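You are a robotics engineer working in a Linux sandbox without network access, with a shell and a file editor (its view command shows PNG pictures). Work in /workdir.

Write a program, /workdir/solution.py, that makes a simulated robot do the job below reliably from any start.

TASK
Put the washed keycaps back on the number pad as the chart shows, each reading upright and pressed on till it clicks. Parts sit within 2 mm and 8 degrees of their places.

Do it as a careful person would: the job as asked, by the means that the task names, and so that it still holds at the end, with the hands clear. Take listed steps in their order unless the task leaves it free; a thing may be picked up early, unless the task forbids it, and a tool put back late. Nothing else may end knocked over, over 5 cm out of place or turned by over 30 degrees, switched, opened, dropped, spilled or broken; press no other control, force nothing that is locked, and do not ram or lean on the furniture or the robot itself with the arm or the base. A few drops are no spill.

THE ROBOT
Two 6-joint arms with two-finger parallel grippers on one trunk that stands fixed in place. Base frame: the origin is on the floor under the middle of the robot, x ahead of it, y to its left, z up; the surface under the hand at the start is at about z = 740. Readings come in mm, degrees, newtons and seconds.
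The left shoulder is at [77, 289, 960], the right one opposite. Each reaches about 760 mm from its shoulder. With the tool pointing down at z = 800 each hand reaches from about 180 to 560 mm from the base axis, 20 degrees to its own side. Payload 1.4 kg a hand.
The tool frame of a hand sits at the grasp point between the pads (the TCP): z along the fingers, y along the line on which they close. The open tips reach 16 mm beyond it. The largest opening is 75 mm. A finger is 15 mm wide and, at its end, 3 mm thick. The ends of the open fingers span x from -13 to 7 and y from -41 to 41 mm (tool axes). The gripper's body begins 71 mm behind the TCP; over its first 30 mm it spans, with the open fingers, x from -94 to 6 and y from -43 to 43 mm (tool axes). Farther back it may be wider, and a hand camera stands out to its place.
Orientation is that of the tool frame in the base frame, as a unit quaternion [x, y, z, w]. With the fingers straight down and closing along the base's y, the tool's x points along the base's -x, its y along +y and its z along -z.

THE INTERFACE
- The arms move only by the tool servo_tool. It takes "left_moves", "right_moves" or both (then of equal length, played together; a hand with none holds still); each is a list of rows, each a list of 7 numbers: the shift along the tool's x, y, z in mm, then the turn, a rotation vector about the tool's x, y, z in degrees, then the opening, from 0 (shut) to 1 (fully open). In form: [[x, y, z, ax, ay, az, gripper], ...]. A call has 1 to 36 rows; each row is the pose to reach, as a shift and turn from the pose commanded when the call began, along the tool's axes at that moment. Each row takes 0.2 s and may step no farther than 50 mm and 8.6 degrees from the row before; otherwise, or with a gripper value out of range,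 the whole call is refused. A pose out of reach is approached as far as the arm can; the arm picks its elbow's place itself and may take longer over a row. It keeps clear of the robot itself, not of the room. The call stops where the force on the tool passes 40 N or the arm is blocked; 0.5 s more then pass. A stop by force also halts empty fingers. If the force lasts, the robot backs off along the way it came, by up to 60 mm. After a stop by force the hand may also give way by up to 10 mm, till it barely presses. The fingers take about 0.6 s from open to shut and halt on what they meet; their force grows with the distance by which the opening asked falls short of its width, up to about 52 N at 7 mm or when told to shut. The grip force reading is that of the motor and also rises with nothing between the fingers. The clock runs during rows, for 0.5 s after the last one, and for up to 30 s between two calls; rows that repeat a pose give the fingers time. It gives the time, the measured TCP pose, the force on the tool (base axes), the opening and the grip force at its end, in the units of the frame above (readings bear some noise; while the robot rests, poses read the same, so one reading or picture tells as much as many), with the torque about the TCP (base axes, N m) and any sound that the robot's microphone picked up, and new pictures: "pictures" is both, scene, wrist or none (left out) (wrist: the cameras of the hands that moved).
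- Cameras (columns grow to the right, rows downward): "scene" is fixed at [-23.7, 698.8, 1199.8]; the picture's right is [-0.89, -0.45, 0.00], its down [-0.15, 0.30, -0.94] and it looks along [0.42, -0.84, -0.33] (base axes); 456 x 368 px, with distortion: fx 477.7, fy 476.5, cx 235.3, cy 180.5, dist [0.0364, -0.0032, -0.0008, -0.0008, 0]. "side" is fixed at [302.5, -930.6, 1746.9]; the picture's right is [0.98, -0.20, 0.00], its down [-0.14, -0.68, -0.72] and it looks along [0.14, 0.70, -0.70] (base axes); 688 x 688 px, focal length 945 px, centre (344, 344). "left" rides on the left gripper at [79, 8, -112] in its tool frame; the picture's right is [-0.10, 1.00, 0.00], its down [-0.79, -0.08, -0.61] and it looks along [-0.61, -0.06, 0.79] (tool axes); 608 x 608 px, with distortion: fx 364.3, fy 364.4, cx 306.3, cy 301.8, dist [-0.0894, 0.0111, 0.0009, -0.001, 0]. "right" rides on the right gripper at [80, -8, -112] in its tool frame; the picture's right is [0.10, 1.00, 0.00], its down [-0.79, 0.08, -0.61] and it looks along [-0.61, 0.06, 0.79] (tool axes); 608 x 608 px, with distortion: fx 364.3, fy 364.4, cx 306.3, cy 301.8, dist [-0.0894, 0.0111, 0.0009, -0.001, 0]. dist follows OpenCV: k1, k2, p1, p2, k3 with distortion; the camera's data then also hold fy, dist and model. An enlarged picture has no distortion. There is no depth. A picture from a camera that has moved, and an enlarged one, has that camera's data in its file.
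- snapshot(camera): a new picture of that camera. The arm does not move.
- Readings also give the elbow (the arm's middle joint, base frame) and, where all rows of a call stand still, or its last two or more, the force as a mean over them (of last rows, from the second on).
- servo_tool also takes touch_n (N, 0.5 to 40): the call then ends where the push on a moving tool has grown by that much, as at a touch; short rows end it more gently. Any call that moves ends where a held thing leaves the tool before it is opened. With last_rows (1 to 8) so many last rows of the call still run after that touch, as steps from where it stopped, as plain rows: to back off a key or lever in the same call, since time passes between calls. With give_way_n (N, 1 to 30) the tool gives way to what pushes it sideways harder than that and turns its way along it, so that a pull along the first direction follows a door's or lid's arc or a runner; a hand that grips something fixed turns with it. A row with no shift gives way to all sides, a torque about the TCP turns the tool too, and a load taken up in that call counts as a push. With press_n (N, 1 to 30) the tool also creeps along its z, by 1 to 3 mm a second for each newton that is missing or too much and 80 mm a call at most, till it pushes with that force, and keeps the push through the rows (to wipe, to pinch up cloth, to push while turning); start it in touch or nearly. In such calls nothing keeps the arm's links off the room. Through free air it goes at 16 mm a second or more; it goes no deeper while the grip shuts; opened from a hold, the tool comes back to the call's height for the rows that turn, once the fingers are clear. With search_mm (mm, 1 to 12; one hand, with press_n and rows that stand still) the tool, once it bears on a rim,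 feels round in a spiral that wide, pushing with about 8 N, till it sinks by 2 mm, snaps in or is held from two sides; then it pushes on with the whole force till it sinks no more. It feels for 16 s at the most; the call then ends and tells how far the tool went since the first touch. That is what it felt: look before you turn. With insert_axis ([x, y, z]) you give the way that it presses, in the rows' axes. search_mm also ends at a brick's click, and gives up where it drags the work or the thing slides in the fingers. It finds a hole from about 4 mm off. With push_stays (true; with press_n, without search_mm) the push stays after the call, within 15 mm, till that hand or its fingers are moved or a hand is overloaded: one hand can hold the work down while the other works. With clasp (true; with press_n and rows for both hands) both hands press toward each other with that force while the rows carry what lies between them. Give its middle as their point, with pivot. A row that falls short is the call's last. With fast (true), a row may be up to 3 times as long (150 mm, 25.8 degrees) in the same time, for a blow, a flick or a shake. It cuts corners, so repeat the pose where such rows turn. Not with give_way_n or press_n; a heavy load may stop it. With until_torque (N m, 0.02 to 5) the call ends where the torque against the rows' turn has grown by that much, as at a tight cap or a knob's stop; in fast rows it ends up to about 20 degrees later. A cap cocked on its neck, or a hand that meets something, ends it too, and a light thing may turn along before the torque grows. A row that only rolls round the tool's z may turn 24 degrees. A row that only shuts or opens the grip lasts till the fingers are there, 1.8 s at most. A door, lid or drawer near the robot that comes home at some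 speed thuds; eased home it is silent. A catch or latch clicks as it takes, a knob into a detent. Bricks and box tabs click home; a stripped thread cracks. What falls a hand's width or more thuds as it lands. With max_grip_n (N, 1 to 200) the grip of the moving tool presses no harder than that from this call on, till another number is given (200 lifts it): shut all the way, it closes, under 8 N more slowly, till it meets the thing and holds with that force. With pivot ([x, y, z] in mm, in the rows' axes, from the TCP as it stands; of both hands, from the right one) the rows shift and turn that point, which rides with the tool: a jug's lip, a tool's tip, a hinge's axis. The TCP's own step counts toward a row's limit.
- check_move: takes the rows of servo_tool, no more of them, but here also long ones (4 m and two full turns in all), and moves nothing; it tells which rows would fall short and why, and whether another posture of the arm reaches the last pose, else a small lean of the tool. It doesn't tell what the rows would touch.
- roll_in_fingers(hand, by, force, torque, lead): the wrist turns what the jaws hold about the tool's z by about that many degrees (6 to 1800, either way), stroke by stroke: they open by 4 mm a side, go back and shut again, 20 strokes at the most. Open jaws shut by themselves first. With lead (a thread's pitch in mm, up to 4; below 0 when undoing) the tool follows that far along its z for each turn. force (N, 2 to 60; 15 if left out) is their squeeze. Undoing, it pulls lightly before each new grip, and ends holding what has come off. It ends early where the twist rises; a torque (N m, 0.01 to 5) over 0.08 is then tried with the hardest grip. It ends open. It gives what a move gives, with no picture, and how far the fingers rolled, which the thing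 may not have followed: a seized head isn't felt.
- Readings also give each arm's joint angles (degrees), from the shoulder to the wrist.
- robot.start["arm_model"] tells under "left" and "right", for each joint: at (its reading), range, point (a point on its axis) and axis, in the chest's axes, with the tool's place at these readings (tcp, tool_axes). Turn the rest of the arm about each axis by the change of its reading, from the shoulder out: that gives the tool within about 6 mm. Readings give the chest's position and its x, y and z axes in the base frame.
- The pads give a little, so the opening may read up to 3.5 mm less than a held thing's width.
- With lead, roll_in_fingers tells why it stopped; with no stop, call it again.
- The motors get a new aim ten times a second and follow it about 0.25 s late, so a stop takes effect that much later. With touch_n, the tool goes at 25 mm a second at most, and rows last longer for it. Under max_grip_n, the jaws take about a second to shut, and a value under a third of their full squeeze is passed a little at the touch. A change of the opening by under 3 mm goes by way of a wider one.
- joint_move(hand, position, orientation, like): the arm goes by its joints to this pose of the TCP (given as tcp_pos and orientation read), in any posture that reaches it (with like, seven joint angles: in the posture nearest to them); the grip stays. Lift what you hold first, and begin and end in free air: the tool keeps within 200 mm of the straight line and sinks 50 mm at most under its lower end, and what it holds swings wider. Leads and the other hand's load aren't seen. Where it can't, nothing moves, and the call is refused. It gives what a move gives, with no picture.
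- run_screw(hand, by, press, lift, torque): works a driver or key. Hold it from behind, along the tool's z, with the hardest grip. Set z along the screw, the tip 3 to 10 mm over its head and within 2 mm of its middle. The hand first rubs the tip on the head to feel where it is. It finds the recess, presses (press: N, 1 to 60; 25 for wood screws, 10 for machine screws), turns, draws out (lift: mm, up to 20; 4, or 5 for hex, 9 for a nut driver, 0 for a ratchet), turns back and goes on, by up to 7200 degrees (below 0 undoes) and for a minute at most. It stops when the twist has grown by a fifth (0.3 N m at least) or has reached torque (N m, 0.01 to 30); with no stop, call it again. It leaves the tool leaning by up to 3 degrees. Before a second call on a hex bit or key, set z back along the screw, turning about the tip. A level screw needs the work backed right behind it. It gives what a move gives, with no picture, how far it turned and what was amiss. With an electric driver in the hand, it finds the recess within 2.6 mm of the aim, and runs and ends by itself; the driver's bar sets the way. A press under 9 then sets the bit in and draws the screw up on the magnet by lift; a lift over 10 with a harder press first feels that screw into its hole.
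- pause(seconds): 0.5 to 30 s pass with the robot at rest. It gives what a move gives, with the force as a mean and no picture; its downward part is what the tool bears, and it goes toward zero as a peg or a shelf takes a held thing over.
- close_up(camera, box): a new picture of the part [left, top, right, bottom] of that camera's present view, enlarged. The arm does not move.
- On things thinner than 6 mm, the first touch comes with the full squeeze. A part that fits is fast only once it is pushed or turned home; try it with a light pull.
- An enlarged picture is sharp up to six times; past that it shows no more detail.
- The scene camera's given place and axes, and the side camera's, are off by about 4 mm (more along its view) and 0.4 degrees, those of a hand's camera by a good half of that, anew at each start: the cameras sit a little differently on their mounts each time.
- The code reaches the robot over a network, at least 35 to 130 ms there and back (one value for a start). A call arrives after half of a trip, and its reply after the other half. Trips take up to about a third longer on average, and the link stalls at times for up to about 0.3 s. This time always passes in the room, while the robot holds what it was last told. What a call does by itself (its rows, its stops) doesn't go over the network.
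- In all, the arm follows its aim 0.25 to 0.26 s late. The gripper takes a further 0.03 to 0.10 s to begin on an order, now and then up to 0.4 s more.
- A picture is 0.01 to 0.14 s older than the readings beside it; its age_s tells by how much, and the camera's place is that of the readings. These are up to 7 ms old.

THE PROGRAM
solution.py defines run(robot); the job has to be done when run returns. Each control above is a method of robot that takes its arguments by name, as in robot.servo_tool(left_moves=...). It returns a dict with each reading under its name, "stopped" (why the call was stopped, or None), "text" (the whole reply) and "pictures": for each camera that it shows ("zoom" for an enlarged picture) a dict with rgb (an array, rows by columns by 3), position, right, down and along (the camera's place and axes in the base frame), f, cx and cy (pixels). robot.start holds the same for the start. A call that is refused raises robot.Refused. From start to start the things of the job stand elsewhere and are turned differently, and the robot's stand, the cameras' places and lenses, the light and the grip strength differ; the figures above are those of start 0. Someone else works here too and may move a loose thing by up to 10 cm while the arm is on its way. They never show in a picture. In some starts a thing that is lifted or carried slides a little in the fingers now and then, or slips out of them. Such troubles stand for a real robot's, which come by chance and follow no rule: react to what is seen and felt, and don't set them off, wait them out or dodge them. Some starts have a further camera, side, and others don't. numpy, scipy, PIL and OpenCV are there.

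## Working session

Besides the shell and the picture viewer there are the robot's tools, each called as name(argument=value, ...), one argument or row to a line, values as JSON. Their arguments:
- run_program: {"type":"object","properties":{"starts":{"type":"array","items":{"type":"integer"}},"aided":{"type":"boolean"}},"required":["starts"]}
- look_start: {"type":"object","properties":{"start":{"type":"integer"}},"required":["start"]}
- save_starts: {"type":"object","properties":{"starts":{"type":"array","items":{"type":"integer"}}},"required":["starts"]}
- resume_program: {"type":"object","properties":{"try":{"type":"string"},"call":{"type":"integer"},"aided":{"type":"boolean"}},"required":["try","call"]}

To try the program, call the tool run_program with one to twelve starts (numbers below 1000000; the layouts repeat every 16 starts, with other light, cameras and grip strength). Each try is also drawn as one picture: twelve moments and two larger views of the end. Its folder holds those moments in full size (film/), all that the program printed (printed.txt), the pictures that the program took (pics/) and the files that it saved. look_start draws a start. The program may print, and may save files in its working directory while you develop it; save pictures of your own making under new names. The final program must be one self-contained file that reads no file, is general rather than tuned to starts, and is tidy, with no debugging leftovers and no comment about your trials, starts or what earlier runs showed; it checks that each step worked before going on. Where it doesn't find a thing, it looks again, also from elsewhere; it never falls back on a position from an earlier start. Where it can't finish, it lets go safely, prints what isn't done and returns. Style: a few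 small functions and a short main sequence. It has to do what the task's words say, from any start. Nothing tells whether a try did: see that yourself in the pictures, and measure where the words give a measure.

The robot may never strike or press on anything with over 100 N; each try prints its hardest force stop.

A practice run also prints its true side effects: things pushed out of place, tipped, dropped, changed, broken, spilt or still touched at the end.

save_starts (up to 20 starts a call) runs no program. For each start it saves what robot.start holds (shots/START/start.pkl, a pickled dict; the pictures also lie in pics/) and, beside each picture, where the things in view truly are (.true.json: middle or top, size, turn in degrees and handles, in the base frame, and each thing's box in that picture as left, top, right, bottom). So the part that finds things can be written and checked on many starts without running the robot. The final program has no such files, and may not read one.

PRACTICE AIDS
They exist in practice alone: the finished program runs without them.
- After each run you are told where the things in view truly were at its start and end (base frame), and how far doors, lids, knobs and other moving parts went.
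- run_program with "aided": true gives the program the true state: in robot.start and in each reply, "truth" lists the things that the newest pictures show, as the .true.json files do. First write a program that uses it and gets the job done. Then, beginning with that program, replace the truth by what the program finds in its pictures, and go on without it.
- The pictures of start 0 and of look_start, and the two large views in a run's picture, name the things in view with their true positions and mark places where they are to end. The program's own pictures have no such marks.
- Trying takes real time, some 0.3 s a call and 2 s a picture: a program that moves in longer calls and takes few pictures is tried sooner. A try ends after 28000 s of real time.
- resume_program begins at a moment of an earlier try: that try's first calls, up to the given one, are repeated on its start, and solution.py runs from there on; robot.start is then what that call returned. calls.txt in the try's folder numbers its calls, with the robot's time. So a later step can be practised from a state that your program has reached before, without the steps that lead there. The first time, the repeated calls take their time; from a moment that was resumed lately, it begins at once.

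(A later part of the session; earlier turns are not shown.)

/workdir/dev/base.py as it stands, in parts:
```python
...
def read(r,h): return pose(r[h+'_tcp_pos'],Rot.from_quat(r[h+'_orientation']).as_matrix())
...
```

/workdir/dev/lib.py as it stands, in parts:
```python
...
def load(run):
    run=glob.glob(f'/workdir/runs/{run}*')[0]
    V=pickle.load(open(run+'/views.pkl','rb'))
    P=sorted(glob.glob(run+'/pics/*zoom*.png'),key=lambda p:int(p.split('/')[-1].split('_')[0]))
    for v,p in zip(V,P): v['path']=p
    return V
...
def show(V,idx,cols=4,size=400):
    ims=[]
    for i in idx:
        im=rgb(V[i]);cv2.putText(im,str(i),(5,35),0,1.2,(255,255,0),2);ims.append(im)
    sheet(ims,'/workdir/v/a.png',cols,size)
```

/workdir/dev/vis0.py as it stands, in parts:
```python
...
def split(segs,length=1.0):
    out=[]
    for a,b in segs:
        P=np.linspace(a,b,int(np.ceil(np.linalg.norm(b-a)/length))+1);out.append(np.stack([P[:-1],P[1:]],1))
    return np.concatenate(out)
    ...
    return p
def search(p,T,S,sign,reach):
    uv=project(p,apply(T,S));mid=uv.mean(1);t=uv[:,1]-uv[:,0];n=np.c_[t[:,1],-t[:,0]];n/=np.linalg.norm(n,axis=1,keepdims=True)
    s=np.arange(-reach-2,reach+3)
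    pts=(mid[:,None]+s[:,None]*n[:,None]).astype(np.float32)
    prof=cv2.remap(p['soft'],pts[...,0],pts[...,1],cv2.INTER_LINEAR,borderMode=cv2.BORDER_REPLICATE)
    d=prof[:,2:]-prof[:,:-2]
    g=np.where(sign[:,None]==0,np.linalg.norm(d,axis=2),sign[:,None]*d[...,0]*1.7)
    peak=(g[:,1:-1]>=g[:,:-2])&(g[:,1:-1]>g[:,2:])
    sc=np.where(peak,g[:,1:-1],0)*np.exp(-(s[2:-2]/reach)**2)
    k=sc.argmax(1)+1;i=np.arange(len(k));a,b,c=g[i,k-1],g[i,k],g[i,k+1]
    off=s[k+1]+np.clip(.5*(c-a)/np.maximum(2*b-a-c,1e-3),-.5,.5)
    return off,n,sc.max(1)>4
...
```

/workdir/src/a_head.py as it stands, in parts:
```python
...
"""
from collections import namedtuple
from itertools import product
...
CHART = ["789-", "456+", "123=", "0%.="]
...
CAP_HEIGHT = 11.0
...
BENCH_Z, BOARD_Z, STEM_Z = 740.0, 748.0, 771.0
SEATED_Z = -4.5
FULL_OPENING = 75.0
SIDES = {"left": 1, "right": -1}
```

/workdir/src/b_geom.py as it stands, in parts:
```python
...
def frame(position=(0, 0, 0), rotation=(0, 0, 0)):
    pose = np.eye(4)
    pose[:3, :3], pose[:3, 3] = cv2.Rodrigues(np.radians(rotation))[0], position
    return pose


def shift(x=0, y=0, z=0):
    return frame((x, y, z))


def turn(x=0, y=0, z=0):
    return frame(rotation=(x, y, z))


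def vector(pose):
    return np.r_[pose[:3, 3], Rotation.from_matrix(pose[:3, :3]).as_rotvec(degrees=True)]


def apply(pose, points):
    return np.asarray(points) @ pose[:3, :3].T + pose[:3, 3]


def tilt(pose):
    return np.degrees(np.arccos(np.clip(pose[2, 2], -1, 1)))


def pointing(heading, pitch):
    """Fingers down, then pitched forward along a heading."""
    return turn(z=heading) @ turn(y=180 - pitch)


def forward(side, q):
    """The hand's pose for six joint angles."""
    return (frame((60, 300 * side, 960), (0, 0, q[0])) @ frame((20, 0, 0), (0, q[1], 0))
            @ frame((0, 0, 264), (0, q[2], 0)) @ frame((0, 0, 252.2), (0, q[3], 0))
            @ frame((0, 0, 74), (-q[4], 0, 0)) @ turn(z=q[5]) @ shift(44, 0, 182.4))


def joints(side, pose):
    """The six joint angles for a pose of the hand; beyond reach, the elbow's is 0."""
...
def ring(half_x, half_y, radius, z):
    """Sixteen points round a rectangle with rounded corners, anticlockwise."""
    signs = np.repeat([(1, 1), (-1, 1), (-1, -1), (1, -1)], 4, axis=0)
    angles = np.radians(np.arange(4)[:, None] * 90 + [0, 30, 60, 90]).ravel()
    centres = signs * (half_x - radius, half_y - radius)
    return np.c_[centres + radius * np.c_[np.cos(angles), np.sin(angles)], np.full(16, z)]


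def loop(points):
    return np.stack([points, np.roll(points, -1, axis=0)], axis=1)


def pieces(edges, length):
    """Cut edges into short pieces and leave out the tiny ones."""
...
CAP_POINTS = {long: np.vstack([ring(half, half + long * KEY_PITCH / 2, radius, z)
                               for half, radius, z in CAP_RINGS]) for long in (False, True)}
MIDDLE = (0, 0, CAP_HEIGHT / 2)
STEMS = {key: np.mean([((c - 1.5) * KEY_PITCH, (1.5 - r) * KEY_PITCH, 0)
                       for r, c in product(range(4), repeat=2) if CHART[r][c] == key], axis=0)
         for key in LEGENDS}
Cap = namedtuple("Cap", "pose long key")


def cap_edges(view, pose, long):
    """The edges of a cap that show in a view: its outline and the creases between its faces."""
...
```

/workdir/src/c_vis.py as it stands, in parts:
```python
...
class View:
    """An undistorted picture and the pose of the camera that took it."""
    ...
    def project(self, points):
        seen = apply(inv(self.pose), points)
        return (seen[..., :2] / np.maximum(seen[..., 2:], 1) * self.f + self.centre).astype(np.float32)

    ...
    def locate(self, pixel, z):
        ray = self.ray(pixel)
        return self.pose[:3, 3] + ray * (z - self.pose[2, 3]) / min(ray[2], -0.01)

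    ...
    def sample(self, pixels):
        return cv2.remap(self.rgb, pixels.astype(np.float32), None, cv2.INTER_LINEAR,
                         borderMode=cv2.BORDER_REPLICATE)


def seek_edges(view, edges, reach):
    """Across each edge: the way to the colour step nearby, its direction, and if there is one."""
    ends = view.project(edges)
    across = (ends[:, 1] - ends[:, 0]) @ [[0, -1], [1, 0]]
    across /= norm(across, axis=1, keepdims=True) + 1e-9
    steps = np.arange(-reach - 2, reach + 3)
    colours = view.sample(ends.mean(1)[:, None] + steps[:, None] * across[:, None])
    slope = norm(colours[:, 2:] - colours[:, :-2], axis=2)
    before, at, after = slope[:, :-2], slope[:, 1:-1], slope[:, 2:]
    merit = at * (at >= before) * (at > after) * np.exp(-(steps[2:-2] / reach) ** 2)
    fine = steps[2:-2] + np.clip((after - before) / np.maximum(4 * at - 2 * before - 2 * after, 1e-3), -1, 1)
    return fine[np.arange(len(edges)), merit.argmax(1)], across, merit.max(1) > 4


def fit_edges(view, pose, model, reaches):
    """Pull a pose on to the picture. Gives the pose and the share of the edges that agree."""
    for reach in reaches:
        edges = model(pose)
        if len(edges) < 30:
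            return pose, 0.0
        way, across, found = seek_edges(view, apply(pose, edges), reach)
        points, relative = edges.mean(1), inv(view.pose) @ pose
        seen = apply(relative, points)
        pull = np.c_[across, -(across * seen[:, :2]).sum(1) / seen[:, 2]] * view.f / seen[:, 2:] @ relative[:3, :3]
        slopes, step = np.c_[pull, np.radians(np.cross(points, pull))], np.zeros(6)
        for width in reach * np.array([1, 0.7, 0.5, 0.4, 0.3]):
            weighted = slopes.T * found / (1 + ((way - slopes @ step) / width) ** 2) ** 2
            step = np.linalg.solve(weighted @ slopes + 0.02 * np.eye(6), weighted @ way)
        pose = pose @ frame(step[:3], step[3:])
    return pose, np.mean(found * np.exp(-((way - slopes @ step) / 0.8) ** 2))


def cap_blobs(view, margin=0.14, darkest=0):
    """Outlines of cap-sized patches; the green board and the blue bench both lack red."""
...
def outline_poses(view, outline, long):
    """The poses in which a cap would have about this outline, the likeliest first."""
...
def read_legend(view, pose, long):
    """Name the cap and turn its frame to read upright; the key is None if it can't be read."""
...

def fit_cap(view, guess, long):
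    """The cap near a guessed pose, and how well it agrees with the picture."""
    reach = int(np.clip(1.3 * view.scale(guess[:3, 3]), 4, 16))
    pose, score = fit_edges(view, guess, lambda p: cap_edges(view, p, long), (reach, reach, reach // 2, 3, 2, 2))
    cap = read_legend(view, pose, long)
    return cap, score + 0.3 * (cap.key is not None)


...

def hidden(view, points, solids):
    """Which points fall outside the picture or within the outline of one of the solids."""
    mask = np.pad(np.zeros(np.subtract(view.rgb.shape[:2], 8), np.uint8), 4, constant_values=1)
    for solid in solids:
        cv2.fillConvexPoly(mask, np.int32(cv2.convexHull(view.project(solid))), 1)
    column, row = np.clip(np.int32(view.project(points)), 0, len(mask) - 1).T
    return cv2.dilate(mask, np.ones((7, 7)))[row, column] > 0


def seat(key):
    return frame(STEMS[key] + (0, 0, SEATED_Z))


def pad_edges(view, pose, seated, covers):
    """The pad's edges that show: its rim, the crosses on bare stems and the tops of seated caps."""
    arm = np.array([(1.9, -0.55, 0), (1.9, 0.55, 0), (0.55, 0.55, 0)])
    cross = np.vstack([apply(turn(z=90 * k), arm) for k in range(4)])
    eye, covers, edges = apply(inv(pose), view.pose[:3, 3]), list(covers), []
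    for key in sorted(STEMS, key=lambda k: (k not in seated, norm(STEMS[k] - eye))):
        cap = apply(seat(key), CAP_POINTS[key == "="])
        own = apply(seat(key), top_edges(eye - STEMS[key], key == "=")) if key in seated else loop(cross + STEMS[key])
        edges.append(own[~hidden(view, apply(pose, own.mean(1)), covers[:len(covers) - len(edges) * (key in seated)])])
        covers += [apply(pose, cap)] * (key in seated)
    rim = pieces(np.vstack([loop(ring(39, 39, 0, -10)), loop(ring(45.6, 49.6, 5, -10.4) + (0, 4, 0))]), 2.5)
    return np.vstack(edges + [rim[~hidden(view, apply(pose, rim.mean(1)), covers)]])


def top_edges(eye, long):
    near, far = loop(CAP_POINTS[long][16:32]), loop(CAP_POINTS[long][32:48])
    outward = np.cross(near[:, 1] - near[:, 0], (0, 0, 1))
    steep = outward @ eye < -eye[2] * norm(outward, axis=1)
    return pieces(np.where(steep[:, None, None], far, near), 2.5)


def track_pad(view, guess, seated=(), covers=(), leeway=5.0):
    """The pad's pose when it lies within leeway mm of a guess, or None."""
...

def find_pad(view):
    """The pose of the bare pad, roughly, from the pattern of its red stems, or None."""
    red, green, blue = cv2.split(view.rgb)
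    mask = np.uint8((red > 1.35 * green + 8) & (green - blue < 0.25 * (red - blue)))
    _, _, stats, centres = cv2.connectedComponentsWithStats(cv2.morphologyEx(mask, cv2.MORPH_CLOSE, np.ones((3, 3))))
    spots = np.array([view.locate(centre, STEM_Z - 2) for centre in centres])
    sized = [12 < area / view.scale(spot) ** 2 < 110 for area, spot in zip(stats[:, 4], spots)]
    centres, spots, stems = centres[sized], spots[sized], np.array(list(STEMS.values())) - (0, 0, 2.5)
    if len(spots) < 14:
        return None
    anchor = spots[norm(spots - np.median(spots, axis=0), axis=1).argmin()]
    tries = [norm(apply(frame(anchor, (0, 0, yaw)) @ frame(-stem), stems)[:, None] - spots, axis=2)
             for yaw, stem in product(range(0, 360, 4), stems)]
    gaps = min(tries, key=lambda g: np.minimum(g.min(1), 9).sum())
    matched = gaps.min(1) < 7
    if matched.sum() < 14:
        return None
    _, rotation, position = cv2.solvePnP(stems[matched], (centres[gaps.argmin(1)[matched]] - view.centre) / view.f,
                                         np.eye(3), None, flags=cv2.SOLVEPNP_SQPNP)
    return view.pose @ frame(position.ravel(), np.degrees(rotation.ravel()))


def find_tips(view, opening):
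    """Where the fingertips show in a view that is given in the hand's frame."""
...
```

```bash
cd /workdir && python - <<'E'
import re
p='src/a_head.py';s=open(p).read()
s=s.replace('''SEATED_Z = -4.5
FULL_OPENING = 75.0
''','''RESTING_Z, SEATED_Z = -2.65, -3.85  # a cap on its stem, before and after the click
CARRY_Z = 800.0
BASE_X, BASE_Z = 165.0, 862.0  # the front and the top of the robot's base plate
# A finger's cross sections as (way back from the tip, least x, greatest x, thickness).
FINGER = np.array([(0, -5, 5, 3), (22, -16, 8, 7), (50, -40, 10, 18), (80, -90, 10, 30), (120, -94, 10, 30)])
FULL_OPENING = 75.0
GRIP_N, MOST_PRESS_N = 15.0, 28.0
''')
open(p,'w').write(s)

p='src/b_geom.py';s=open(p).read()
s=s.replace('''def pointing(heading, pitch):''','''def yaw(pose):
    return np.degrees(np.arctan2(pose[1, 0], pose[0, 0]))


def angle(pose):
    return norm(vector(pose)[3:])


def pointing(heading, pitch):''')
s=s.replace('''Cap = namedtuple("Cap", "pose long key")
''','''

class Cap(namedtuple("Cap", "pose long key")):
    """A keycap; its key is None as long as its legend hasn't been read."""

    @property
    def middle(self):
        return apply(self.pose, MIDDLE)

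    @property
    def points(self):
        return apply(self.pose, CAP_POINTS[self.long])

    def moved(self, motion):
        return self._replace(pose=motion @ self.pose)


def cap_on(pad, key, z=SEATED_Z):
    """A cap upright on its own stem, or above it."""
    return Cap(pad @ frame(STEMS[key] + (0, 0, z)), key == "=", key)
''')
open(p,'w').write(s)

p='src/c_vis.py';s=open(p).read()
a=s.index('def fit_cap');b=s.index('def find_pad')
s=s[:a]+'''def fit_cap(view, guess, long, covers=(), slack=1.3):
    """The cap within slack mm of a guessed pose, and how well it agrees with the picture."""
    reach = int(np.clip(slack * view.scale(guess[:3, 3]), 4, 16))
    pose, score = fit_edges(view, guess, lambda p: uncovered(view, p, cap_edges(view, p, long), covers),
                            (reach, reach, reach // 2, 3, 2, 2))
    cap = read_legend(view, pose, long)
    return cap, score + 0.3 * (cap.key is not None)


def track_cap(view, cap, covers, leeway):
    """The cap when it lies within leeway mm of where it is expected, or None."""
    guess = slide(view, cap.pose, uncovered(view, cap.pose, cap_edges(view, cap.pose, cap.long), covers), leeway)
    found, score = max((fit_cap(view, guess, cap.long, covers, slack) for slack in (0.3, 0.7, 1.3)),
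                       key=lambda fit: fit[1])
    log('  cap', found.key, round(score, 2), found.middle - cap.middle, vector(inv(cap.pose) @ found.pose)[3:])
    return found._replace(key=found.key or cap.key) if score > 0.65 else None


def find_cap(view, near, within):
    """The cap that lies nearest to a point, in whatever attitude, or None."""
    blobs = [(norm(view.locate(outline.mean(0), near[2]) - near), outline)
             for cut in ((0.14, 0), (0.09, 0), (0.09, 0.9), (0.09, 1.3)) for outline in cap_blobs(view, *cut)]
    best, best_score = None, 0.62
    for distance, outline in blobs:
        if distance < min(within, min(d for d, _ in blobs) + 8) and best_score < 1.2:
            red, _, blue = np.median(view.sample((outline + outline.mean(0))[None] / 2)[0], axis=0)
            long = bool(red > 2 * blue)
            for guess in outline_poses(view, outline, long):
                cap, score = fit_cap(view, guess, long)
                if score > best_score and abs(cap.middle[2] - near[2]) < 20:
                    best, best_score = cap, score
    log('find', near, best and (best.key, best.middle, round(tilt(best.pose))), round(best_score, 2))
    return best


def pad_edges(view, pose, seated, covers):
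    """The pad's edges that show: its rim, the crosses on bare stems and the tops of seated caps."""
    arm = np.array([(1.9, -0.55, 0), (1.9, 0.55, 0), (0.55, 0.55, 0)])
    cross = np.vstack([apply(turn(z=90 * k), arm) for k in range(4)])
    rim = pieces(np.vstack([loop(ring(39, 39, 0, -10)), loop(ring(45.6, 49.6, 5, -10.4) + (0, 4, 0))]), 2.5)
    low = np.vstack([rim] + [loop(cross + stem) for key, stem in STEMS.items() if key not in seated])
    eye = apply(inv(pose), view.pose[:3, 3])
    tops = [top_edges(eye - STEMS[key], key == "=") + STEMS[key] + (0, 0, SEATED_Z) for key in seated]
    low = uncovered(view, pose, low, [cap_on(pose, key).points for key in seated])
    return uncovered(view, pose, np.vstack([low] + tops), covers)


def top_edges(eye, long):
    """The border of a cap's top: below the bevel, or above it where the bevel faces away."""
    below, above = loop(CAP_POINTS[long][16:32]), loop(CAP_POINTS[long][32:48])
    outward = np.cross(below[:, 1] - below[:, 0], (0, 0, 1))
    away = outward @ eye < -eye[2] * norm(outward, axis=1)
    return pieces(np.where(away[:, None, None], above, below), 2.5)


def track_pad(view, guess, seated, covers, leeway):
    """The pad's pose when it lies within leeway mm of a guess, or None."""
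    log('  pad guess', vector(guess))
    guess = slide(view, guess, pad_edges(view, guess, seated, covers), leeway)
    edges = pad_edges(view, guess, seated, covers)
    pose, score = fit_edges(view, guess, lambda _: edges, (6, 4, 3, 2, 2))
    log('  pad', len(edges), round(score, 2), vector(pose))
    return pose if score > 0.5 else None


'''+s[b:]
s=s.replace('''def seek_edges(''','''def hidden(view, points, solids):
    """Which points fall outside the picture or within the outline of one of the solids."""
    mask = np.pad(np.zeros(np.subtract(view.rgb.shape[:2], 8), np.uint8), 4, constant_values=1)
    for solid in solids:
        cv2.fillConvexPoly(mask, np.int32(cv2.convexHull(view.project(solid))), 1)
    column, row = np.clip(np.int32(view.project(points)), 0, len(mask) - 1).T
    return cv2.dilate(mask, np.ones((7, 7)))[row, column] > 0


def uncovered(view, pose, edges, solids):
    return edges[~hidden(view, apply(pose, edges.mean(1)), solids)]


def project_edges(view, edges):
    """The middles of edges in the picture, and the directions across them."""
    ends = view.project(edges)
    across = (ends[:, 1] - ends[:, 0]) @ [[0, -1], [1, 0]]
    return ends.mean(1), across / (norm(across, axis=1, keepdims=True) + 1e-9)


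def slide(view, pose, edges, leeway):
    """Shift a pose across the line of sight to where its edges meet the most contrast."""
    if len(edges) < 20:
        return pose
    middles, across = project_edges(view, apply(pose, edges))
    scale = view.scale(pose[:3, 3])
    slides = np.array(list(product(np.arange(-leeway, leeway, 0.3) * scale, repeat=2)))
    spots, step = slides[:, None] + middles, 0.25 * scale * across
    contrast = np.sqrt(np.minimum(norm(view.sample(spots + step) - view.sample(spots - step), axis=2), 60)).sum(1)
    ray = view.ray(view.project(pose[:3, 3]) + slides[contrast.argmax()])
    sight = pose[:3, 3] - view.pose[:3, 3]
    return frame(ray * norm(sight) - sight) @ pose


def seek_edges(''')
s=s.replace('''    ends = view.project(edges)
    across = (ends[:, 1] - ends[:, 0]) @ [[0, -1], [1, 0]]
    across /= norm(across, axis=1, keepdims=True) + 1e-9
    steps = np.arange(-reach - 2, reach + 3)
    colours = view.sample(ends.mean(1)[:, None] +''','''    middles, across = project_edges(view, edges)
    steps = np.arange(-reach - 2, reach + 3)
    colours = view.sample(middles[:, None] +''')
s=s.replace("(0, 0, yaw)) @ frame(-stem)","(0, 0, heading)) @ frame(-stem)").replace("for yaw, stem in","for heading, stem in")
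s=s.replace("if len(edges) < 30:","if len(edges) < 20:")
open(p,'w').write(s)
E
cat > src/d_hand.py <<'E'
# ---------------------------------------------------------------- the hands

class Hand:
    """One arm and its camera, in true poses: the readings are corrected by joint offsets."""

    def __init__(self, robot, name):
        self.robot, self.name, self.side, self.reply = robot, name, SIDES[name], robot.start
        self.offsets, self.opening, self.clicks = np.zeros(6), FULL_OPENING, 0
        self.lens = robot.start["pictures"][name]
        axes = Rotation.from_matrix(np.c_[self.lens["right"], self.lens["down"], self.lens["along"]])
        self.eye = inv(self.reading) @ frame(self.lens["position"], axes.as_rotvec(degrees=True))

    @property
    def reading(self):
        rotation = Rotation.from_quat(self.reply[self.name + "_orientation"]).as_rotvec(degrees=True)
        return frame(self.reply[self.name + "_tcp_pos"], rotation) @ shift(z=16)

    @property
    def pose(self):
        return self.offset(self.reading, self.offsets)

    @property
    def width(self):
        return self.reply[self.name + "_width"]

    def offset(self, pose, offsets):
        q = joints(self.side, pose)
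        return forward(self.side, q + offsets) @ inv(forward(self.side, q)) @ pose

    def fingers(self):
        """Convex pieces that enclose the fingers as they stand."""
        rings = [[[(x, side * (self.width / 2 + y), 0.5 - back) for x in (least - 1, most + 1) for y in (-0.8, thick + 1)]
                  for back, least, most, thick in FINGER] for side in (-1, 1)]
        return [apply(self.pose, finger[k] + finger[k + 1]) for finger in rings for k in range(3)]

    def outline(self, opening):
        """Points round the fingers, the gripper and the camera, with a margin that grows from the tips."""
        points = [apply(self.eye, list(product((-17, 0, 17), (-17, 0, 17), (-29, -12, 5))))]
        for back in np.linspace(0, 11, 18) ** 2:
            least, most, thick = (np.interp(back, FINGER[:, 0], column) for column in FINGER.T[1:])
            across = opening / 2 + np.array([0, 0.5, 1]) * (thick + back / 20)
            points.append(list(product(np.linspace(least - back / 20, most + back / 20, 5), [*across, *-across], [-back])))
        return np.vstack(points)

    def reaches(self, pose, spare=5.0):
        """Whether a pose leaves every joint so many degrees from its end."""
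        _, _, elbow, pitch, lean, roll = joints(self.side, pose) - self.offsets
        return min(elbow - 21, 155 - elbow, 87 - abs(pitch - 13.75), 80 - abs(lean), 117 - abs(roll)) > spare

    def above_base(self, pose, outline):
        """By how much the hand clears the robot's base plate."""
        points = apply(self.offset(pose, -self.offsets), outline)
        return points[points[:, 0] < BASE_X, 2].min(initial=np.inf) - BASE_Z

    def servo(self, poses, **options):
        """One call that takes the hand through these poses."""
        rows = [[*vector(shift(z=16) @ inv(self.reading) @ self.offset(pose, -self.offsets) @ shift(z=-16)).tolist(),
                 float(self.opening) / FULL_OPENING] for pose in poses]
        self.reply = self.robot.servo_tool(**{self.name + "_moves": rows}, **options)
        self.clicks += any(sound in str(self.reply.get("heard")) for sound in ("snap", "click"))

    def glide(self, goal, step=4.0):
        """Go to a nearby pose in a straight line and settle there."""
        way = vector(inv(self.pose) @ goal)
        count = min(33, int(max(norm(way[:3]) / step, norm(way[3:]) / 4)) + 1)
        shares = np.minimum(np.arange(1, count + 3) / count, 1)
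        self.servo([self.pose @ frame(share * way[:3], share * way[3:]) for share in shares])

    def grip(self, opening):
        self.opening = min(opening, FULL_OPENING)
        self.servo([self.pose] * 2, max_grip_n=GRIP_N)

    def route(self, goal):
        """Poses that lead straight up, across by the joints and straight down to a goal."""
        start, outline = self.pose, self.outline(max(self.width, self.opening))
        crossing = [forward(self.side, q) for q in np.linspace(joints(self.side, start), joints(self.side, goal), 120)]
        height = max(CARRY_Z, *(pose[2, 3] - self.above_base(pose, outline) + 5 for pose in crossing))
        fine = ([shift(z=z) @ start for z in np.arange(0, height - start[2, 3], 4)]
                + [shift(z=max(0, height - pose[2, 3])) @ pose for pose in crossing]
                + [shift(z=z) @ goal for z in np.arange(0, height - goal[2, 3], 4)[::-1]])
        poses = [start]
        for pose in fine + [goal]:
            way = vector(inv(poses[-1]) @ pose)
            strides = max(norm(way[:3]) / (28 if pose[2, 3] > height - 1 else 12), norm(way[3:]) / 6)
            poses += [poses[-1] @ frame(k / strides * way[:3], k / strides * way[3:]) for k in range(1, int(strides) + 1)]
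        return poses[1:] + [goal] * 3

    def travel(self, goal):
        """Go to a pose, crossing over at a safe height. Tells if the hand got there."""
        for _ in range(4):
            self.servo(self.route(goal)[:36])
            if self.reply["stopped"]:
                break
            if norm(vector(inv(self.pose) @ goal)) < 8:
                return True
        log('TRAVEL FAILED', vector(inv(self.pose) @ goal), self.reply['stopped'])
        return False

    def park(self):
        rest = shift(270, 430 * self.side, 930) @ pointing(0, 0)
        return norm(vector(inv(self.pose) @ rest)) < 30 or self.travel(rest)

    def look(self, point, span):
        """A picture that shows about span mm round a point."""
        camera = self.pose @ self.eye
        x, y, depth = apply(inv(camera), point)
        bend = 1 + self.lens["dist"][0] * min((x * x + y * y) / depth ** 2, 1)
        half = np.clip(self.lens["f"] * span / 2 / depth, 51, 303)
        middle = np.array([x, y]) / depth * bend * self.lens["f"] + (self.lens["cx"], self.lens["cy"])
        left, top = np.clip(middle - half, 0, len(self.lens["rgb"]) - 2 * half).astype(int).tolist()
        box = [left, top, left + int(2 * half), top + int(2 * half)]
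        return View(self.robot.close_up(camera=self.name, box=box)["pictures"]["zoom"], camera)

    def measure_eye(self):
        """The camera's place on the hand, from where the open fingertips show."""
        view = self.look(self.pose[:3, 3], 105)
        view.pose = self.eye
        first, second = find_tips(view, self.width) - self.eye[:3, 3]
        return (5, 0, -0.7) - (first + second) / 2 * (self.width + 3.25) / norm(second - first)


E
cat > src/e_bench.py <<'E'
# ---------------------------------------------------------------- the bench

class Bench:
    """The hands and what is known of the pad and the caps."""

    def __init__(self, robot):
        self.hands = [Hand(robot, name) for name in SIDES]
        self.pad, self.seated, self.loose = None, [], []
        self.handled, self.chance = Counter(), np.random.default_rng(0)
        self.heights = np.full((800, 1400), BENCH_Z, np.float32)

    @property
    def missing(self):
        return len(STEMS) - len(self.seated) - len(self.loose)

    def cells(self, points):
        """Where points lie on the height map, which has a cell for each mm round the pad."""
        return np.int32(np.clip(apply(inv(self.pad), points)[:, :2] + (700.5, 400.5), 0, (1399, 799)))

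    def map_heights(self):
        """Draw the chart's stand, the board, the nest, the pad and the caps on the height map."""
        self.heights[:] = BENCH_Z + 2.5 * np.maximum(np.arange(-400, 400) - 222, 0)[:, None]
        fixed = [ring(420, 178, 0, -23) - (0, 21, 0), ring(53, 56, 0, -18) + (0, 2, 0),
                 ring(46, 50, 0, -10) + (0, 4, 0), ring(37, 37, 0, -4)]
        fixed += [ring(4, 4, 0, 0) + stem for stem in STEMS.values()]
        caps = [cap_on(self.pad, key) for key in self.seated] + self.loose
        for solid in [apply(self.pad, part) for part in fixed] + [cap.points for cap in caps]:
            cv2.fillConvexPoly(self.heights, cv2.convexHull(self.cells(solid)), solid[:, 2].max())

    def clearance(self, points):
        """How high each point lies above the things on the bench."""
        column, row = self.cells(points).T
        return points[:, 2] - self.heights[row, column]

    def admits(self, hand, pose, outline):
        """Whether a hand can take a pose without touching anything."""
        return (hand.reaches(pose) and (self.pad is None or self.clearance(apply(pose, outline)).min() > 0.5)
                and hand.above_base(pose, outline) > 0)

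    def bring(self, hand, pose):
        """Take a hand to a pose, with the other one out of its way."""
        return all(other.park() for other in self.hands if other is not hand) and hand.travel(pose)

    def aim_at(self, point, distance, swing=0, pitch=0, hands=None):
        """Point an open hand at a point from a distance. Gives that hand, or None."""
        for hand in hands or sorted(self.hands, key=lambda h: -h.side * point[1]):
            heading = np.degrees(np.arctan2(point[1] - 300 * hand.side, point[0] - 60)) + swing
            for lean in sorted(range(-25, 55, 5), key=lambda p: abs(p - pitch - (point[0] - 330) / 12)):
                pose = frame(point) @ pointing(heading, lean) @ shift(z=-distance)
                if self.admits(hand, pose, hand.outline(FULL_OPENING)):
                    hand.opening = FULL_OPENING
                    return hand if self.bring(hand, pose) else None
        return None

    def forget(self, cap):
        self.loose = [other for other in self.loose
                      if norm(other.middle - cap.middle) > 12 and not (cap.key and other.key == cap.key)]
        self.map_heights()

    def note(self, cap):
        self.forget(cap)
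        self.seated = [key for key in self.seated if key != cap.key]
        self.loose.append(cap)
        self.map_heights()


def locate_pad(bench):
    """Look over the bench till the pad shows. Tells if it did."""
    for swing, x, y in product((0, 40), (430, 330, 530), (0, 140, -140, 280, -280)):
        hand = bench.aim_at((x, y, STEM_Z), 140, swing)
        bench.pad = find_pad(hand.look((x, y, STEM_Z), 330)) if hand else None
        if bench.pad is not None:
            log('PAD', vector(bench.pad))
            bench.pad = frame((*bench.pad[:2, 3], STEM_Z), (0, 0, yaw(bench.pad)))
            bench.map_heights()
            return True
    return False


def sight_pad(bench, hand):
    """Set a hand's camera, then gather its readings and the pad's pose before it, from several sides."""
    places = [hand.measure_eye() for x, y in ((170, -70), (210, -110), (250, -70))
              if bench.aim_at(apply(bench.pad, (-x * hand.side, y, -23)), 80, hands=[hand])]
    log('eye', np.array(places) - hand.eye[:3, 3])
    hand.eye[:3, 3] = np.median([p for p in places if norm(p - hand.eye[:3, 3]) < 12] or [hand.eye[:3, 3]], axis=0)
    sightings = []
    for distance, swing, pitch in ((130, 0, 0), (95, -55, 5), (95, 0, 25), (95, 55, 5), (95, 20, -10)):
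        if bench.aim_at(bench.pad[:3, 3], distance, swing, pitch, [hand]):
            view = hand.look(bench.pad[:3, 3], 160)
            pad = find_pad(view)
            pad = None if pad is None else track_pad(view, pad, (), hand.fingers(), 3)
            sightings += [] if pad is None else [(hand, hand.reading, inv(hand.pose) @ pad)]
    return sightings


def calibrate(bench):
    """Fit the pad's place and the arms' joint offsets to what the cameras see. Tells if that worked."""
    sightings = [sighting for hand in bench.hands for sighting in sight_pad(bench, hand)]

    def unpack(x):
        return frame((x[0], x[1], STEM_Z), (0, 0, x[2])), dict(zip(bench.hands, x[3:].reshape(2, 6)))

    def misfits(x):
        pad, offsets = unpack(x)
        return np.concatenate([x[3:] / 2] + [vector(inv(pad) @ hand.offset(reading, offsets[hand]) @ seen)
                                             * (1, 1, 1, 4, 4, 4) for hand, reading, seen in sightings])

    if any(sum(sighting[0] is hand for sighting in sightings) < 2 for hand in bench.hands):
        return False
    fit = least_squares(misfits, [*bench.pad[:2, 3], yaw(bench.pad)] + [0] * 12, loss="soft_l1", f_scale=2)
    log('CAL', fit.x, '\n', fit.fun[12:].reshape(-1, 6))
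    bench.pad, offsets = unpack(fit.x)
    for hand in bench.hands:
        hand.offsets = offsets[hand]
    return True


def examine(bench, hand, point):
    """Make out the cap at a point, from other sides too if its legend doesn't show."""
    found = find_cap(hand.look(point, 70), point, 20)
    for swing in (0, 45, -45):
        if not (found and found.key) and (hand := bench.aim_at(point, 70, swing)):
            found = find_cap(hand.look(point, 70), point, 20) or found
            if found and tilt(found.pose) > 70:
                break
    return found


def search(bench, near):
    """Look over the bench, outward from a point, till no cap is missing."""
    unseen = apply(bench.pad, list(product(range(-420, 421, 30), range(-200, 221, 30), [-20])))
    dismissed = []
    while bench.missing > 0 and len(unseen):
        unseen = unseen[norm(unseen - near, axis=1).argsort()]
        point, unseen = unseen[0], unseen[1:]
        if not (hand := bench.aim_at(point, 170, bench.chance.uniform(-10, 10))):
            continue
        view, fingers = hand.look(point, 500), hand.fingers()
        covered = [hidden(view, unseen + (x, y, 0), fingers) for x, y in product((-25, 25), repeat=2)]
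        unseen = unseen[np.any(covered, axis=0) | (norm(unseen - point, axis=1) > 220)]
        spots = [view.locate(outline.mean(0), BOARD_Z + 5) for outline in cap_blobs(view)]
        known = dismissed + [cap.middle for cap in bench.loose]
        spots = [spot for spot in spots if norm(spot - point) < 250 and all(norm(spot - p) > 18 for p in known)
                 and bench.clearance(spot[None])[0] > -2 and not hidden(view, spot[None], fingers)[0]]
        log('SEARCH', point, len(spots), len(unseen))
        for spot, cap in [(spot, find_cap(hand.look(spot, 70), spot, 20)) for spot in spots]:
            if cap := cap if cap and cap.key else examine(bench, spot):
                bench.note(cap)
            else:
                dismissed.append(spot)


E
python - <<'E'
p='/workdir/src/e_bench.py';s=open(p).read()
a=s.index('def examine');b=s.index('def search')
s=s[:a]+'''def examine(bench, point):
    """Make out the cap at a point from close by, and from other sides if its legend doesn't show."""
    found = None
    for swing in (0, 45, -45):
        if hand := bench.aim_at(point, 70, swing):
            found = find_cap(hand.look(point, 70), point, 20) or found
        if found and (found.key or tilt(found.pose) > 70):
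            break
    return found


'''+s[b:]
open(p,'w').write(s)
p='/workdir/src/a_head.py';s=open(p).read()
open(p,'w').write(s.replace('from collections import namedtuple','from collections import Counter, namedtuple'))
E
cat > src/f_plan.py <<'E'
# ---------------------------------------------------------------- planning

Grasp = namedtuple("Grasp", "hand pose opening pitch skew")
PITCHES = range(-30, 55, 5)


def grasps(bench, cap, axes, edge=0.0):
    """The ways to pinch a cap with the very tips, closing along one of these axes."""
    for hand, axis in product(bench.hands, [axis for axis in axes if abs(axis[2]) < 0.55]):
        opening = np.ptp(cap.points @ axis) + 10
        outline = np.vstack([hand.outline(opening), hand.outline(opening - 8)])
        skew = np.degrees(np.arccos(min(1, abs(axis @ cap.pose[:3, :3]).max())))
        level = turn(z=np.degrees(np.arctan2(-axis[0], axis[1]))) @ turn(x=np.degrees(np.arcsin(axis[2])))
        for pitch in PITCHES:
            pose = (frame(cap.middle + (0, 0, 2.5)) @ level @ turn(y=180 - pitch)
                    @ shift(-(edge or np.clip(pitch / 8, -2.5, 2.5)), 0, 1 + skew / 25))
            if bench.admits(hand, pose, outline):
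                yield Grasp(hand, pose, opening, pitch, skew)


def strain(hand, pose):
    """How awkward a pose is for the arm."""
    azimuth, _, elbow, _, _, roll = joints(hand.side, pose)
    return max(0, 55 - elbow) / 2 + max(0, abs(roll) - 90) / 5 + max(0, abs(azimuth) - 55) / 3


def plan_seating(bench, cap):
    """The best grasp with which a cap can go straight to its stem, or None."""
    if cap.key is None or tilt(cap.pose) > 10:
        return None
    cap = cap._replace(pose=frame(cap.pose[:3, 3], (0, 0, yaw(cap.pose))))
    carry = cap_on(bench.pad, cap.key, 10).pose @ inv(cap.pose)
    options = [grasp for grasp in grasps(bench, cap, [*cap.pose[:3, :2].T, *-cap.pose[:3, :2].T])
               if -20 <= grasp.pitch <= 30 and bench.admits(grasp.hand, carry @ grasp.pose, grasp.hand.outline(25))]
    return min(options, default=None, key=lambda g: abs(g.pitch - 3) + strain(g.hand, carry @ g.pose)
               + strain(g.hand, g.pose) / 2 + bench.chance.normal(0, 4 * bench.handled[cap.key]))


def releases(bench, hand, opening):
    """The poses in which a hand can put a cap down on a free spot of the board."""
    room = cv2.distanceTransform(np.uint8(abs(bench.heights - BOARD_Z) < 1), cv2.DIST_L2, 5)
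    spots = np.array(list(product(range(250, 460, 10), range(-300, 301, 10), [BOARD_Z + 6])))
    column, row = bench.cells(spots).T
    outline, poses = hand.outline(opening), []
    for x, y in ((310, 70), (370, 170)):
        spot = spots[np.argmax(np.minimum(room[row, column], 55) - norm(spots[:, :2] - (x, y * hand.side), axis=1) / 5)]
        poses += [frame(spot) @ pointing(heading, pitch) for heading, pitch in product(range(0, 360, 15), PITCHES)]
    return [pose for pose in poses if bench.admits(hand, pose, outline)]


def choose_release(bench, poses, held):
    """The release that leaves a held cap most nearly upright and turned like the pad, and its cost."""
    poses = np.array(poses)
    ends = inv(bench.pad) @ poses @ held.pose
    tilts, pitches = np.degrees(np.arccos(np.clip([ends[:, 2, 2], -poses[:, 2, 2]], -1, 1)))
    costs = np.maximum(tilts - 10, tilts / 2) + 0.3 * pitches - 15 * ends[:, 0, 0] * (tilts < 45)
    return costs.min(), poses[costs.argmin()]


def plan_shifting(bench, cap):
    """The best grasp with which to put a cap down again in a handier place and attitude, or None."""
    axes = [*cap.pose[:3, :3].T, *-cap.pose[:3, :3].T] + [turn(z=z)[:3, 0] for z in range(0, 360, 15)]
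    drops = {hand: releases(bench, hand, 35) for hand in bench.hands}
    options = list(grasps(bench, cap, axes)) or list(grasps(bench, cap, axes, edge=5))
    return min((grasp for grasp in options if drops[grasp.hand]), default=None,
               key=lambda g: choose_release(bench, drops[g.hand], cap.moved(inv(g.pose)))[0] + g.skew
               + 0.3 * abs(g.pitch) + strain(g.hand, g.pose) + bench.chance.normal(0, 2 * bench.handled[cap.key]))


E
cat > src/g_act.py <<'E'
# ---------------------------------------------------------------- handling

def watch(hand, cap, leeway):
    """Look closely at a cap that should lie within leeway mm of where it is expected."""
    return track_cap(hand.look(cap.middle, 50 + 20 * cap.long), cap, hand.fingers(), leeway)


def pick(bench, cap, grasp):
    """Close in on a cap by sight and lift it. Gives the cap in the hand's frame, or None."""
    hand, seen = grasp.hand, cap
    hand.opening = grasp.opening + 12
    if not bench.bring(hand, shift(z=25) @ grasp.pose):
        return None
    for height, leeway in ((10, 8), (1.5, 4), (0, 3), (0, 3), (0, 3)):
        seen = watch(hand, seen, leeway) or (seen if height == 0 else None)
        if seen is None or seen.key != cap.key or angle(inv(cap.pose) @ seen.pose) > 12:
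            log('PICK: cap changed')
            return None
        goal = frame(seen.middle - cap.middle) @ grasp.pose
        log('  err', vector(inv(goal) @ hand.pose))
        if norm((goal - hand.pose)[:3, 3] * (1, 1, 1.6)) < 1.3:
            break
        hand.opening = grasp.opening
        hand.glide(shift(z=height) @ goal)
    hand.grip(0)
    held = seen.moved(inv(hand.pose))
    hand.glide(shift(z=20) @ hand.pose, 8)
    log('  width', hand.width)
    return held.moved(shift(y=-held.middle[1])) if hand.width > 6 else None


def let_go(hand, gap):
    hand.grip(hand.width + gap)
    hand.glide(shift(z=22) @ hand.pose, 6)


def set_down(bench, hand, held):
    """Put a held cap on a free spot of the board."""
    drops = releases(bench, hand, hand.width + 14) or [hand.pose]
    goal = choose_release(bench, drops, held)[1]
    goal = shift(z=1 - bench.clearance(np.vstack([held.moved(goal).points, apply(goal, hand.outline(30))])).min()) @ goal
    log('SET DOWN', goal[:3, 3], 'pitch', 180 - tilt(goal), 'cap tilt', tilt(goal @ held.pose))
    if hand.travel(shift(z=10) @ goal):
        hand.glide(goal)
    let_go(hand, 14)


def insert(bench, hand, held):
    """Lower a held cap on to its stem by sight and let go. Gives the pad's pose as seen there, or None."""
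    pad, steps = bench.pad, [10, 5, 1.5, 1.5, 1.2, -1, RESTING_Z]
    goal = cap_on(pad, held.key, 18).pose @ inv(held.pose)
    if not (hand.reaches(goal, 1) and hand.travel(goal)):
        return None
    while steps:
        cap = held.moved(hand.pose)
        view = hand.look(cap.middle, 95)
        seen = track_cap(view, cap, hand.fingers(), 3) or cap
        if norm(view.project(seen.points) - view.project(cap.points), axis=1).max() > 0.7 * view.scale(cap.middle):
            log('SLID')
            cap, held = seen, seen.moved(inv(hand.pose))
        pad = track_pad(view, frame(pad[:3, 3] - bench.pad[:3, 3]) @ bench.pad, bench.seated,
                        hand.fingers() + [cap.points], 6 if steps[0] > 5 else 3)
        if pad is None or hand.width < 6:
            return None
        miss = apply(inv(pad), cap.pose[:3, 3]) - STEMS[held.key]
        log('  miss', miss, vector(inv(pad) @ cap.pose)[3:], hand.reply[hand.name + '_contact_force'])
        if miss[2] < 3 and norm(miss[:2]) < 0.9:
            steps = steps[-2:]
        hand.glide(cap_on(pad @ frame((*0.25 * miss[:2], 0)), held.key, steps.pop(0)).pose @ inv(held.pose), 2.5)
    log('  end F', hand.reply[hand.name + '_contact_force'])
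    let_go(hand, 4.5)
    return pad


def press(hand, cap):
    """Push a cap home with the shut fingertips. Tells if it clicked."""
    heading = np.degrees(np.arctan2(-hand.pose[0, 1], hand.pose[1, 1]))
    pitch = np.degrees(np.arcsin(-hand.pose[2, 0]))
    top = frame(apply(cap.pose, (0, 0, CAP_HEIGHT))) @ pointing(heading, pitch) @ shift(-np.clip(pitch / 2, -4, 4))
    hand.opening, clicks, pushed = 3, hand.clicks, 0
    for height in (8, 3):
        hand.glide(shift(z=height) @ top)
    while hand.clicks == clicks and pushed < 35 and hand.reply[hand.name + "_contact_force"][2] < MOST_PRESS_N:
        stroke = 4 if pushed else 10
        hand.glide(shift(z=-stroke) @ hand.pose, 2)
        pushed += stroke
        log('  press', pushed, (hand.pose - top)[:3, 3], hand.reply[hand.name + '_contact_force'])
    hand.glide(shift(z=pushed + 15) @ hand.pose, 8)
    return hand.clicks > clicks


def seat(bench, hand, held):
    """Put a held cap on its stem, see that it sits upright there, and press it on."""
    pad = insert(bench, hand, held)
    if pad is None:
        return
    place = cap_on(pad, held.key, RESTING_Z)
    cap = watch(hand, place, 4)
    if cap and cap.key == place.key and norm(cap.middle - place.middle) < 3.5 and angle(inv(place.pose) @ cap.pose) < 12:
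        if press(hand, cap):
            log('SEATED', cap.key)
            bench.seated.append(cap.key)


def handle(bench, cap):
    """Seat a cap, or else put it down so that it can be seated next time. Gives where it was last."""
    bench.forget(cap)
    direct = plan_seating(bench, cap)
    grasp = direct or plan_shifting(bench, cap)
    log('HANDLE', cap.key, cap.middle, round(tilt(cap.pose)), 'direct' if direct else 'shift', grasp and (grasp.hand.name, grasp[2:], joints(grasp.hand.side, grasp.pose)))
    bench.handled[cap.key] += 1
    if grasp is None:
        bench.note(cap)
    if grasp is None or (held := pick(bench, cap, grasp)) is None:
        return cap.middle
    hand = grasp.hand
    if seen := watch(hand, held.moved(hand.pose), 4):
        held = seen.moved(inv(hand.pose))
        log('  held', vector(held.pose)[:3])
        if direct:
            seat(bench, hand, held)
    if hand.opening == 0 and hand.width > 6:
        set_down(bench, hand, held)
    return hand.pose[:3, 3]


def next_cap(bench):
    """Awkward caps come first; the rest follow the chart's rows, so that a finger always has room."""
    def turn_of(cap):
        awkward = cap.key is None or tilt(cap.pose) > 10 or cap.middle[2] < BOARD_Z + 1
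        return bench.handled[cap.key] // 4, -1 if awkward else "".join(CHART).rindex(cap.key)

    return min((cap for cap in bench.loose if bench.handled[cap.key] < 12), key=turn_of, default=None)


def finish(bench):
    """Open the hands, take them clear and say what is left to do."""
    for hand in bench.hands:
        hand.grip(max(hand.width + 5, 30))
        hand.park()
    left = [key for key in STEMS if key not in bench.seated]
    print("Not pressed on: " + " ".join(left) if left else "All keycaps are pressed on.")


def run(robot):
    bench = Bench(robot)
    try:
        if any(locate_pad(bench) and calibrate(bench) for _ in range(2)):
            search(bench, bench.pad[:3, 3])
            while cap := next_cap(bench):
                search(bench, handle(bench, cap))
    except robot.Refused as refusal:
        print("A move was refused:", refusal)
    finish(bench)
E
cat > dev/dbg.py <<'E'


import pickle
np.set_printoptions(precision=2, suppress=True, linewidth=200, legacy='1.25')
VIEWS = []
CALLS = [0, 0]
BENCH = []
def log(*a):
    if a[0] != '  pad guess': print(f'[{len(VIEWS)-1}/{CALLS[0]}]', *a)
_init = Bench.__init__
def init(self, robot): _init(self, robot); BENCH.append(self)
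Bench.__init__ = init
_look = Hand.look
def look(self, point, span):
    v = _look(self, point, span); CALLS[0] += 1; b = BENCH[0]
    VIEWS.append(dict(pose=v.pose.copy(), hand=self.pose, name=self.name, point=np.array(point), span=span, width=self.width, f=v.f, centre=v.centre, fingers=self.fingers(), reading=self.reading, pad=b.pad, seated=list(b.seated), loose=[tuple(c) for c in b.loose], call=CALLS[0], cal=[(h.offsets, h.eye.copy()) for h in b.hands]))
    return v
Hand.look = look
_tc = track_cap
def track_cap(view, cap, covers, leeway):
    r = _tc(view, cap, covers, leeway); VIEWS[-1]['cap'] = (tuple(cap), leeway, r and tuple(r)); return r
_tp = track_pad
def track_pad(view, guess, seated, covers, leeway):
    r = _tp(view, guess, seated, covers, leeway); VIEWS[-1]['track'] = (guess, covers, leeway, r); return r
_servo = Hand.servo
def servo(self, poses, **o):
    _servo(self, poses, **o); CALLS[0] += 1
    extra = [l for l in self.reply['text'].split('\n') if not l.startswith(('left_', 'right_', 'time', 'chest')) and 'joints allow' not in l]
    if extra: log('   reply:', extra, self.reply.get('heard'))
Hand.servo = servo
_run = run
def run(robot):
    try: _run(robot)
    finally: pickle.dump(VIEWS, open('views.pkl', 'wb')); print('.\n' * 0)
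E
cat > build.sh <<'E'
#!/bin/bash
cd /workdir
if [ "$1" = final ]; then cat src/[a-g]_*.py | grep -v '^ *log(' > solution.py; else cat src/[a-g]_*.py dev/dbg.py $1 > solution.py; fi
python -c "import solution" && wc -l solution.py
E
chmod +x build.sh; ./build.sh; python - <<'E'
import json
t=json.load(open('/workdir/shots/7/pics/000_scene.true.json'));print(t if isinstance(t,dict) else t[:3])
E
```

```text
961 solution.py
{'time_s': 0.0, 'things': [{'name': 'seven keycap', 'centre': [473.0, -177.0, 753.0], 'size': [18.0, 18.0, 11.0], 'yaw': 121.0, 'tilt': 0, 'foot_top_z': [748.0, 759.0], 'box': [241, 217, 252, 226]}, {'name': 'eight keycap', 'centre': [389.0, -35.0, 753.0], 'size': [18.0, 18.0, 11.0], 'yaw': 10.0, 'tilt': 0, 'foot_top_z': [748.0, 759.0], 'box': [256, 261, 269, 273]}, {'name': 'nine keycap', 'centre': [559.0, -39.0, 753.0], 'size': [18.0, 18.0, 11.0], 'yaw': -21.0, 'tilt': 0, 'foot_top_z': [748.0, 759.0], 'box': [162, 239, 177, 252]}, {'name': 'minus keycap', 'centre': [513.0, 80.0, 753.0], 'size': [18.0, 18.0, 11.0], 'yaw': -58.0, 'tilt': 0, 'foot_top_z': [748.0, 759.0], 'box': [150, 281, 162, 294]}, {'name': 'four keycap', 'centre': [292.0, -306.0, 753.0], 'size': [18.0, 18.0, 11.0], 'yaw': 20.0, 'tilt': 0, 'foot_top_z': [748.0, 759.0], 'box': [350, 208, 361, 217]}, {'name': 'five keycap', 'centre': [528.0, -252.0, 753.0], 'size': [18.0, 18.0, 11.0], 'yaw': -11.0, 'tilt': 0, 'foot_top_z': [748.0, 759.0], 'box': [230, 198, 241, 208]}, {'name': 'six keycap', 'centre': [519.0, -326.0, 753.0], 'size': [18.0, 18.0, 11.0], 'yaw': 177.0, 'tilt': 0, 'foot_top_z': [748.0, 759.0], 'box': [247, 188, 257, 196]}, {'name': 'plus keycap', 'centre': [660.0, -195.0, 745.0], 'size': [18.0, 18.0, 11.0], 'yaw': -174.0, 'tilt': 180, 'foot_top_z': [740.0, 751.0], 'box': [160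, 202, 171, 211]}, {'name': 'one keycap', 'centre': [333.0, -187.0, 753.0], 'size': [18.0, 18.0, 11.0], 'yaw': 179.0, 'tilt': 0, 'foot_top_z': [748.0, 759.0], 'box': [314, 228, 326, 239]}, {'name': 'two keycap', 'centre': [556.0, -151.0, 753.0], 'size': [18.0, 18.0, 11.0], 'yaw': -146.0, 'tilt': 0, 'foot_top_z': [748.0, 759.0], 'box': [196, 216, 207, 225]}, {'name': 'three keycap', 'centre': [423.0, -179.0, 753.0], 'size': [18.0, 18.0, 11.0], 'yaw': 170.0, 'tilt': 0, 'foot_top_z': [748.0, 759.0], 'box': [265, 221, 278, 231]}, {'name': 'enter keycap', 'centre': [323.0, -58.0, 753.0], 'size': [18.0, 37.0, 11.0], 'yaw': 109.0, 'tilt': 0, 'foot_top_z': [748.0, 759.0], 'box': [295, 262, 319, 275]}, {'name': 'zero keycap', 'centre': [640.0, -146.0, 750.0], 'size': [18.0, 18.0, 11.0], 'yaw': -105.0, 'tilt': 44, 'foot_top_z': [740.0, 760.0], 'box': [156, 210, 168, 221]}, {'name': 'percent keycap', 'centre': [445.0, 134.0, 753.0], 'size': [18.0, 18.0, 11.0], 'yaw': 163.0, 'tilt': 0, 'foot_top_z': [748.0, 759.0], 'box': [169, 311, 188, 328]}, {'name': 'point keycap', 'centre': [359.0, -106.0, 753.0], 'size': [18.0, 18.0, 11.0], 'yaw': 32.0, 'tilt': 0, 'foot_top_z': [748.0, 759.0], 'box': [287, 245, 300, 256]}, {'name': 'green work board', 'centre': [454.0, -100.0, 746.0], 'size': [840.0, 356.0, 13.0], 'yaw': -90.0, 'tilt': 0, 'foot_top_z': [740.0, 753.0], 'box': [-1, 162, 378, 373]}]}
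```

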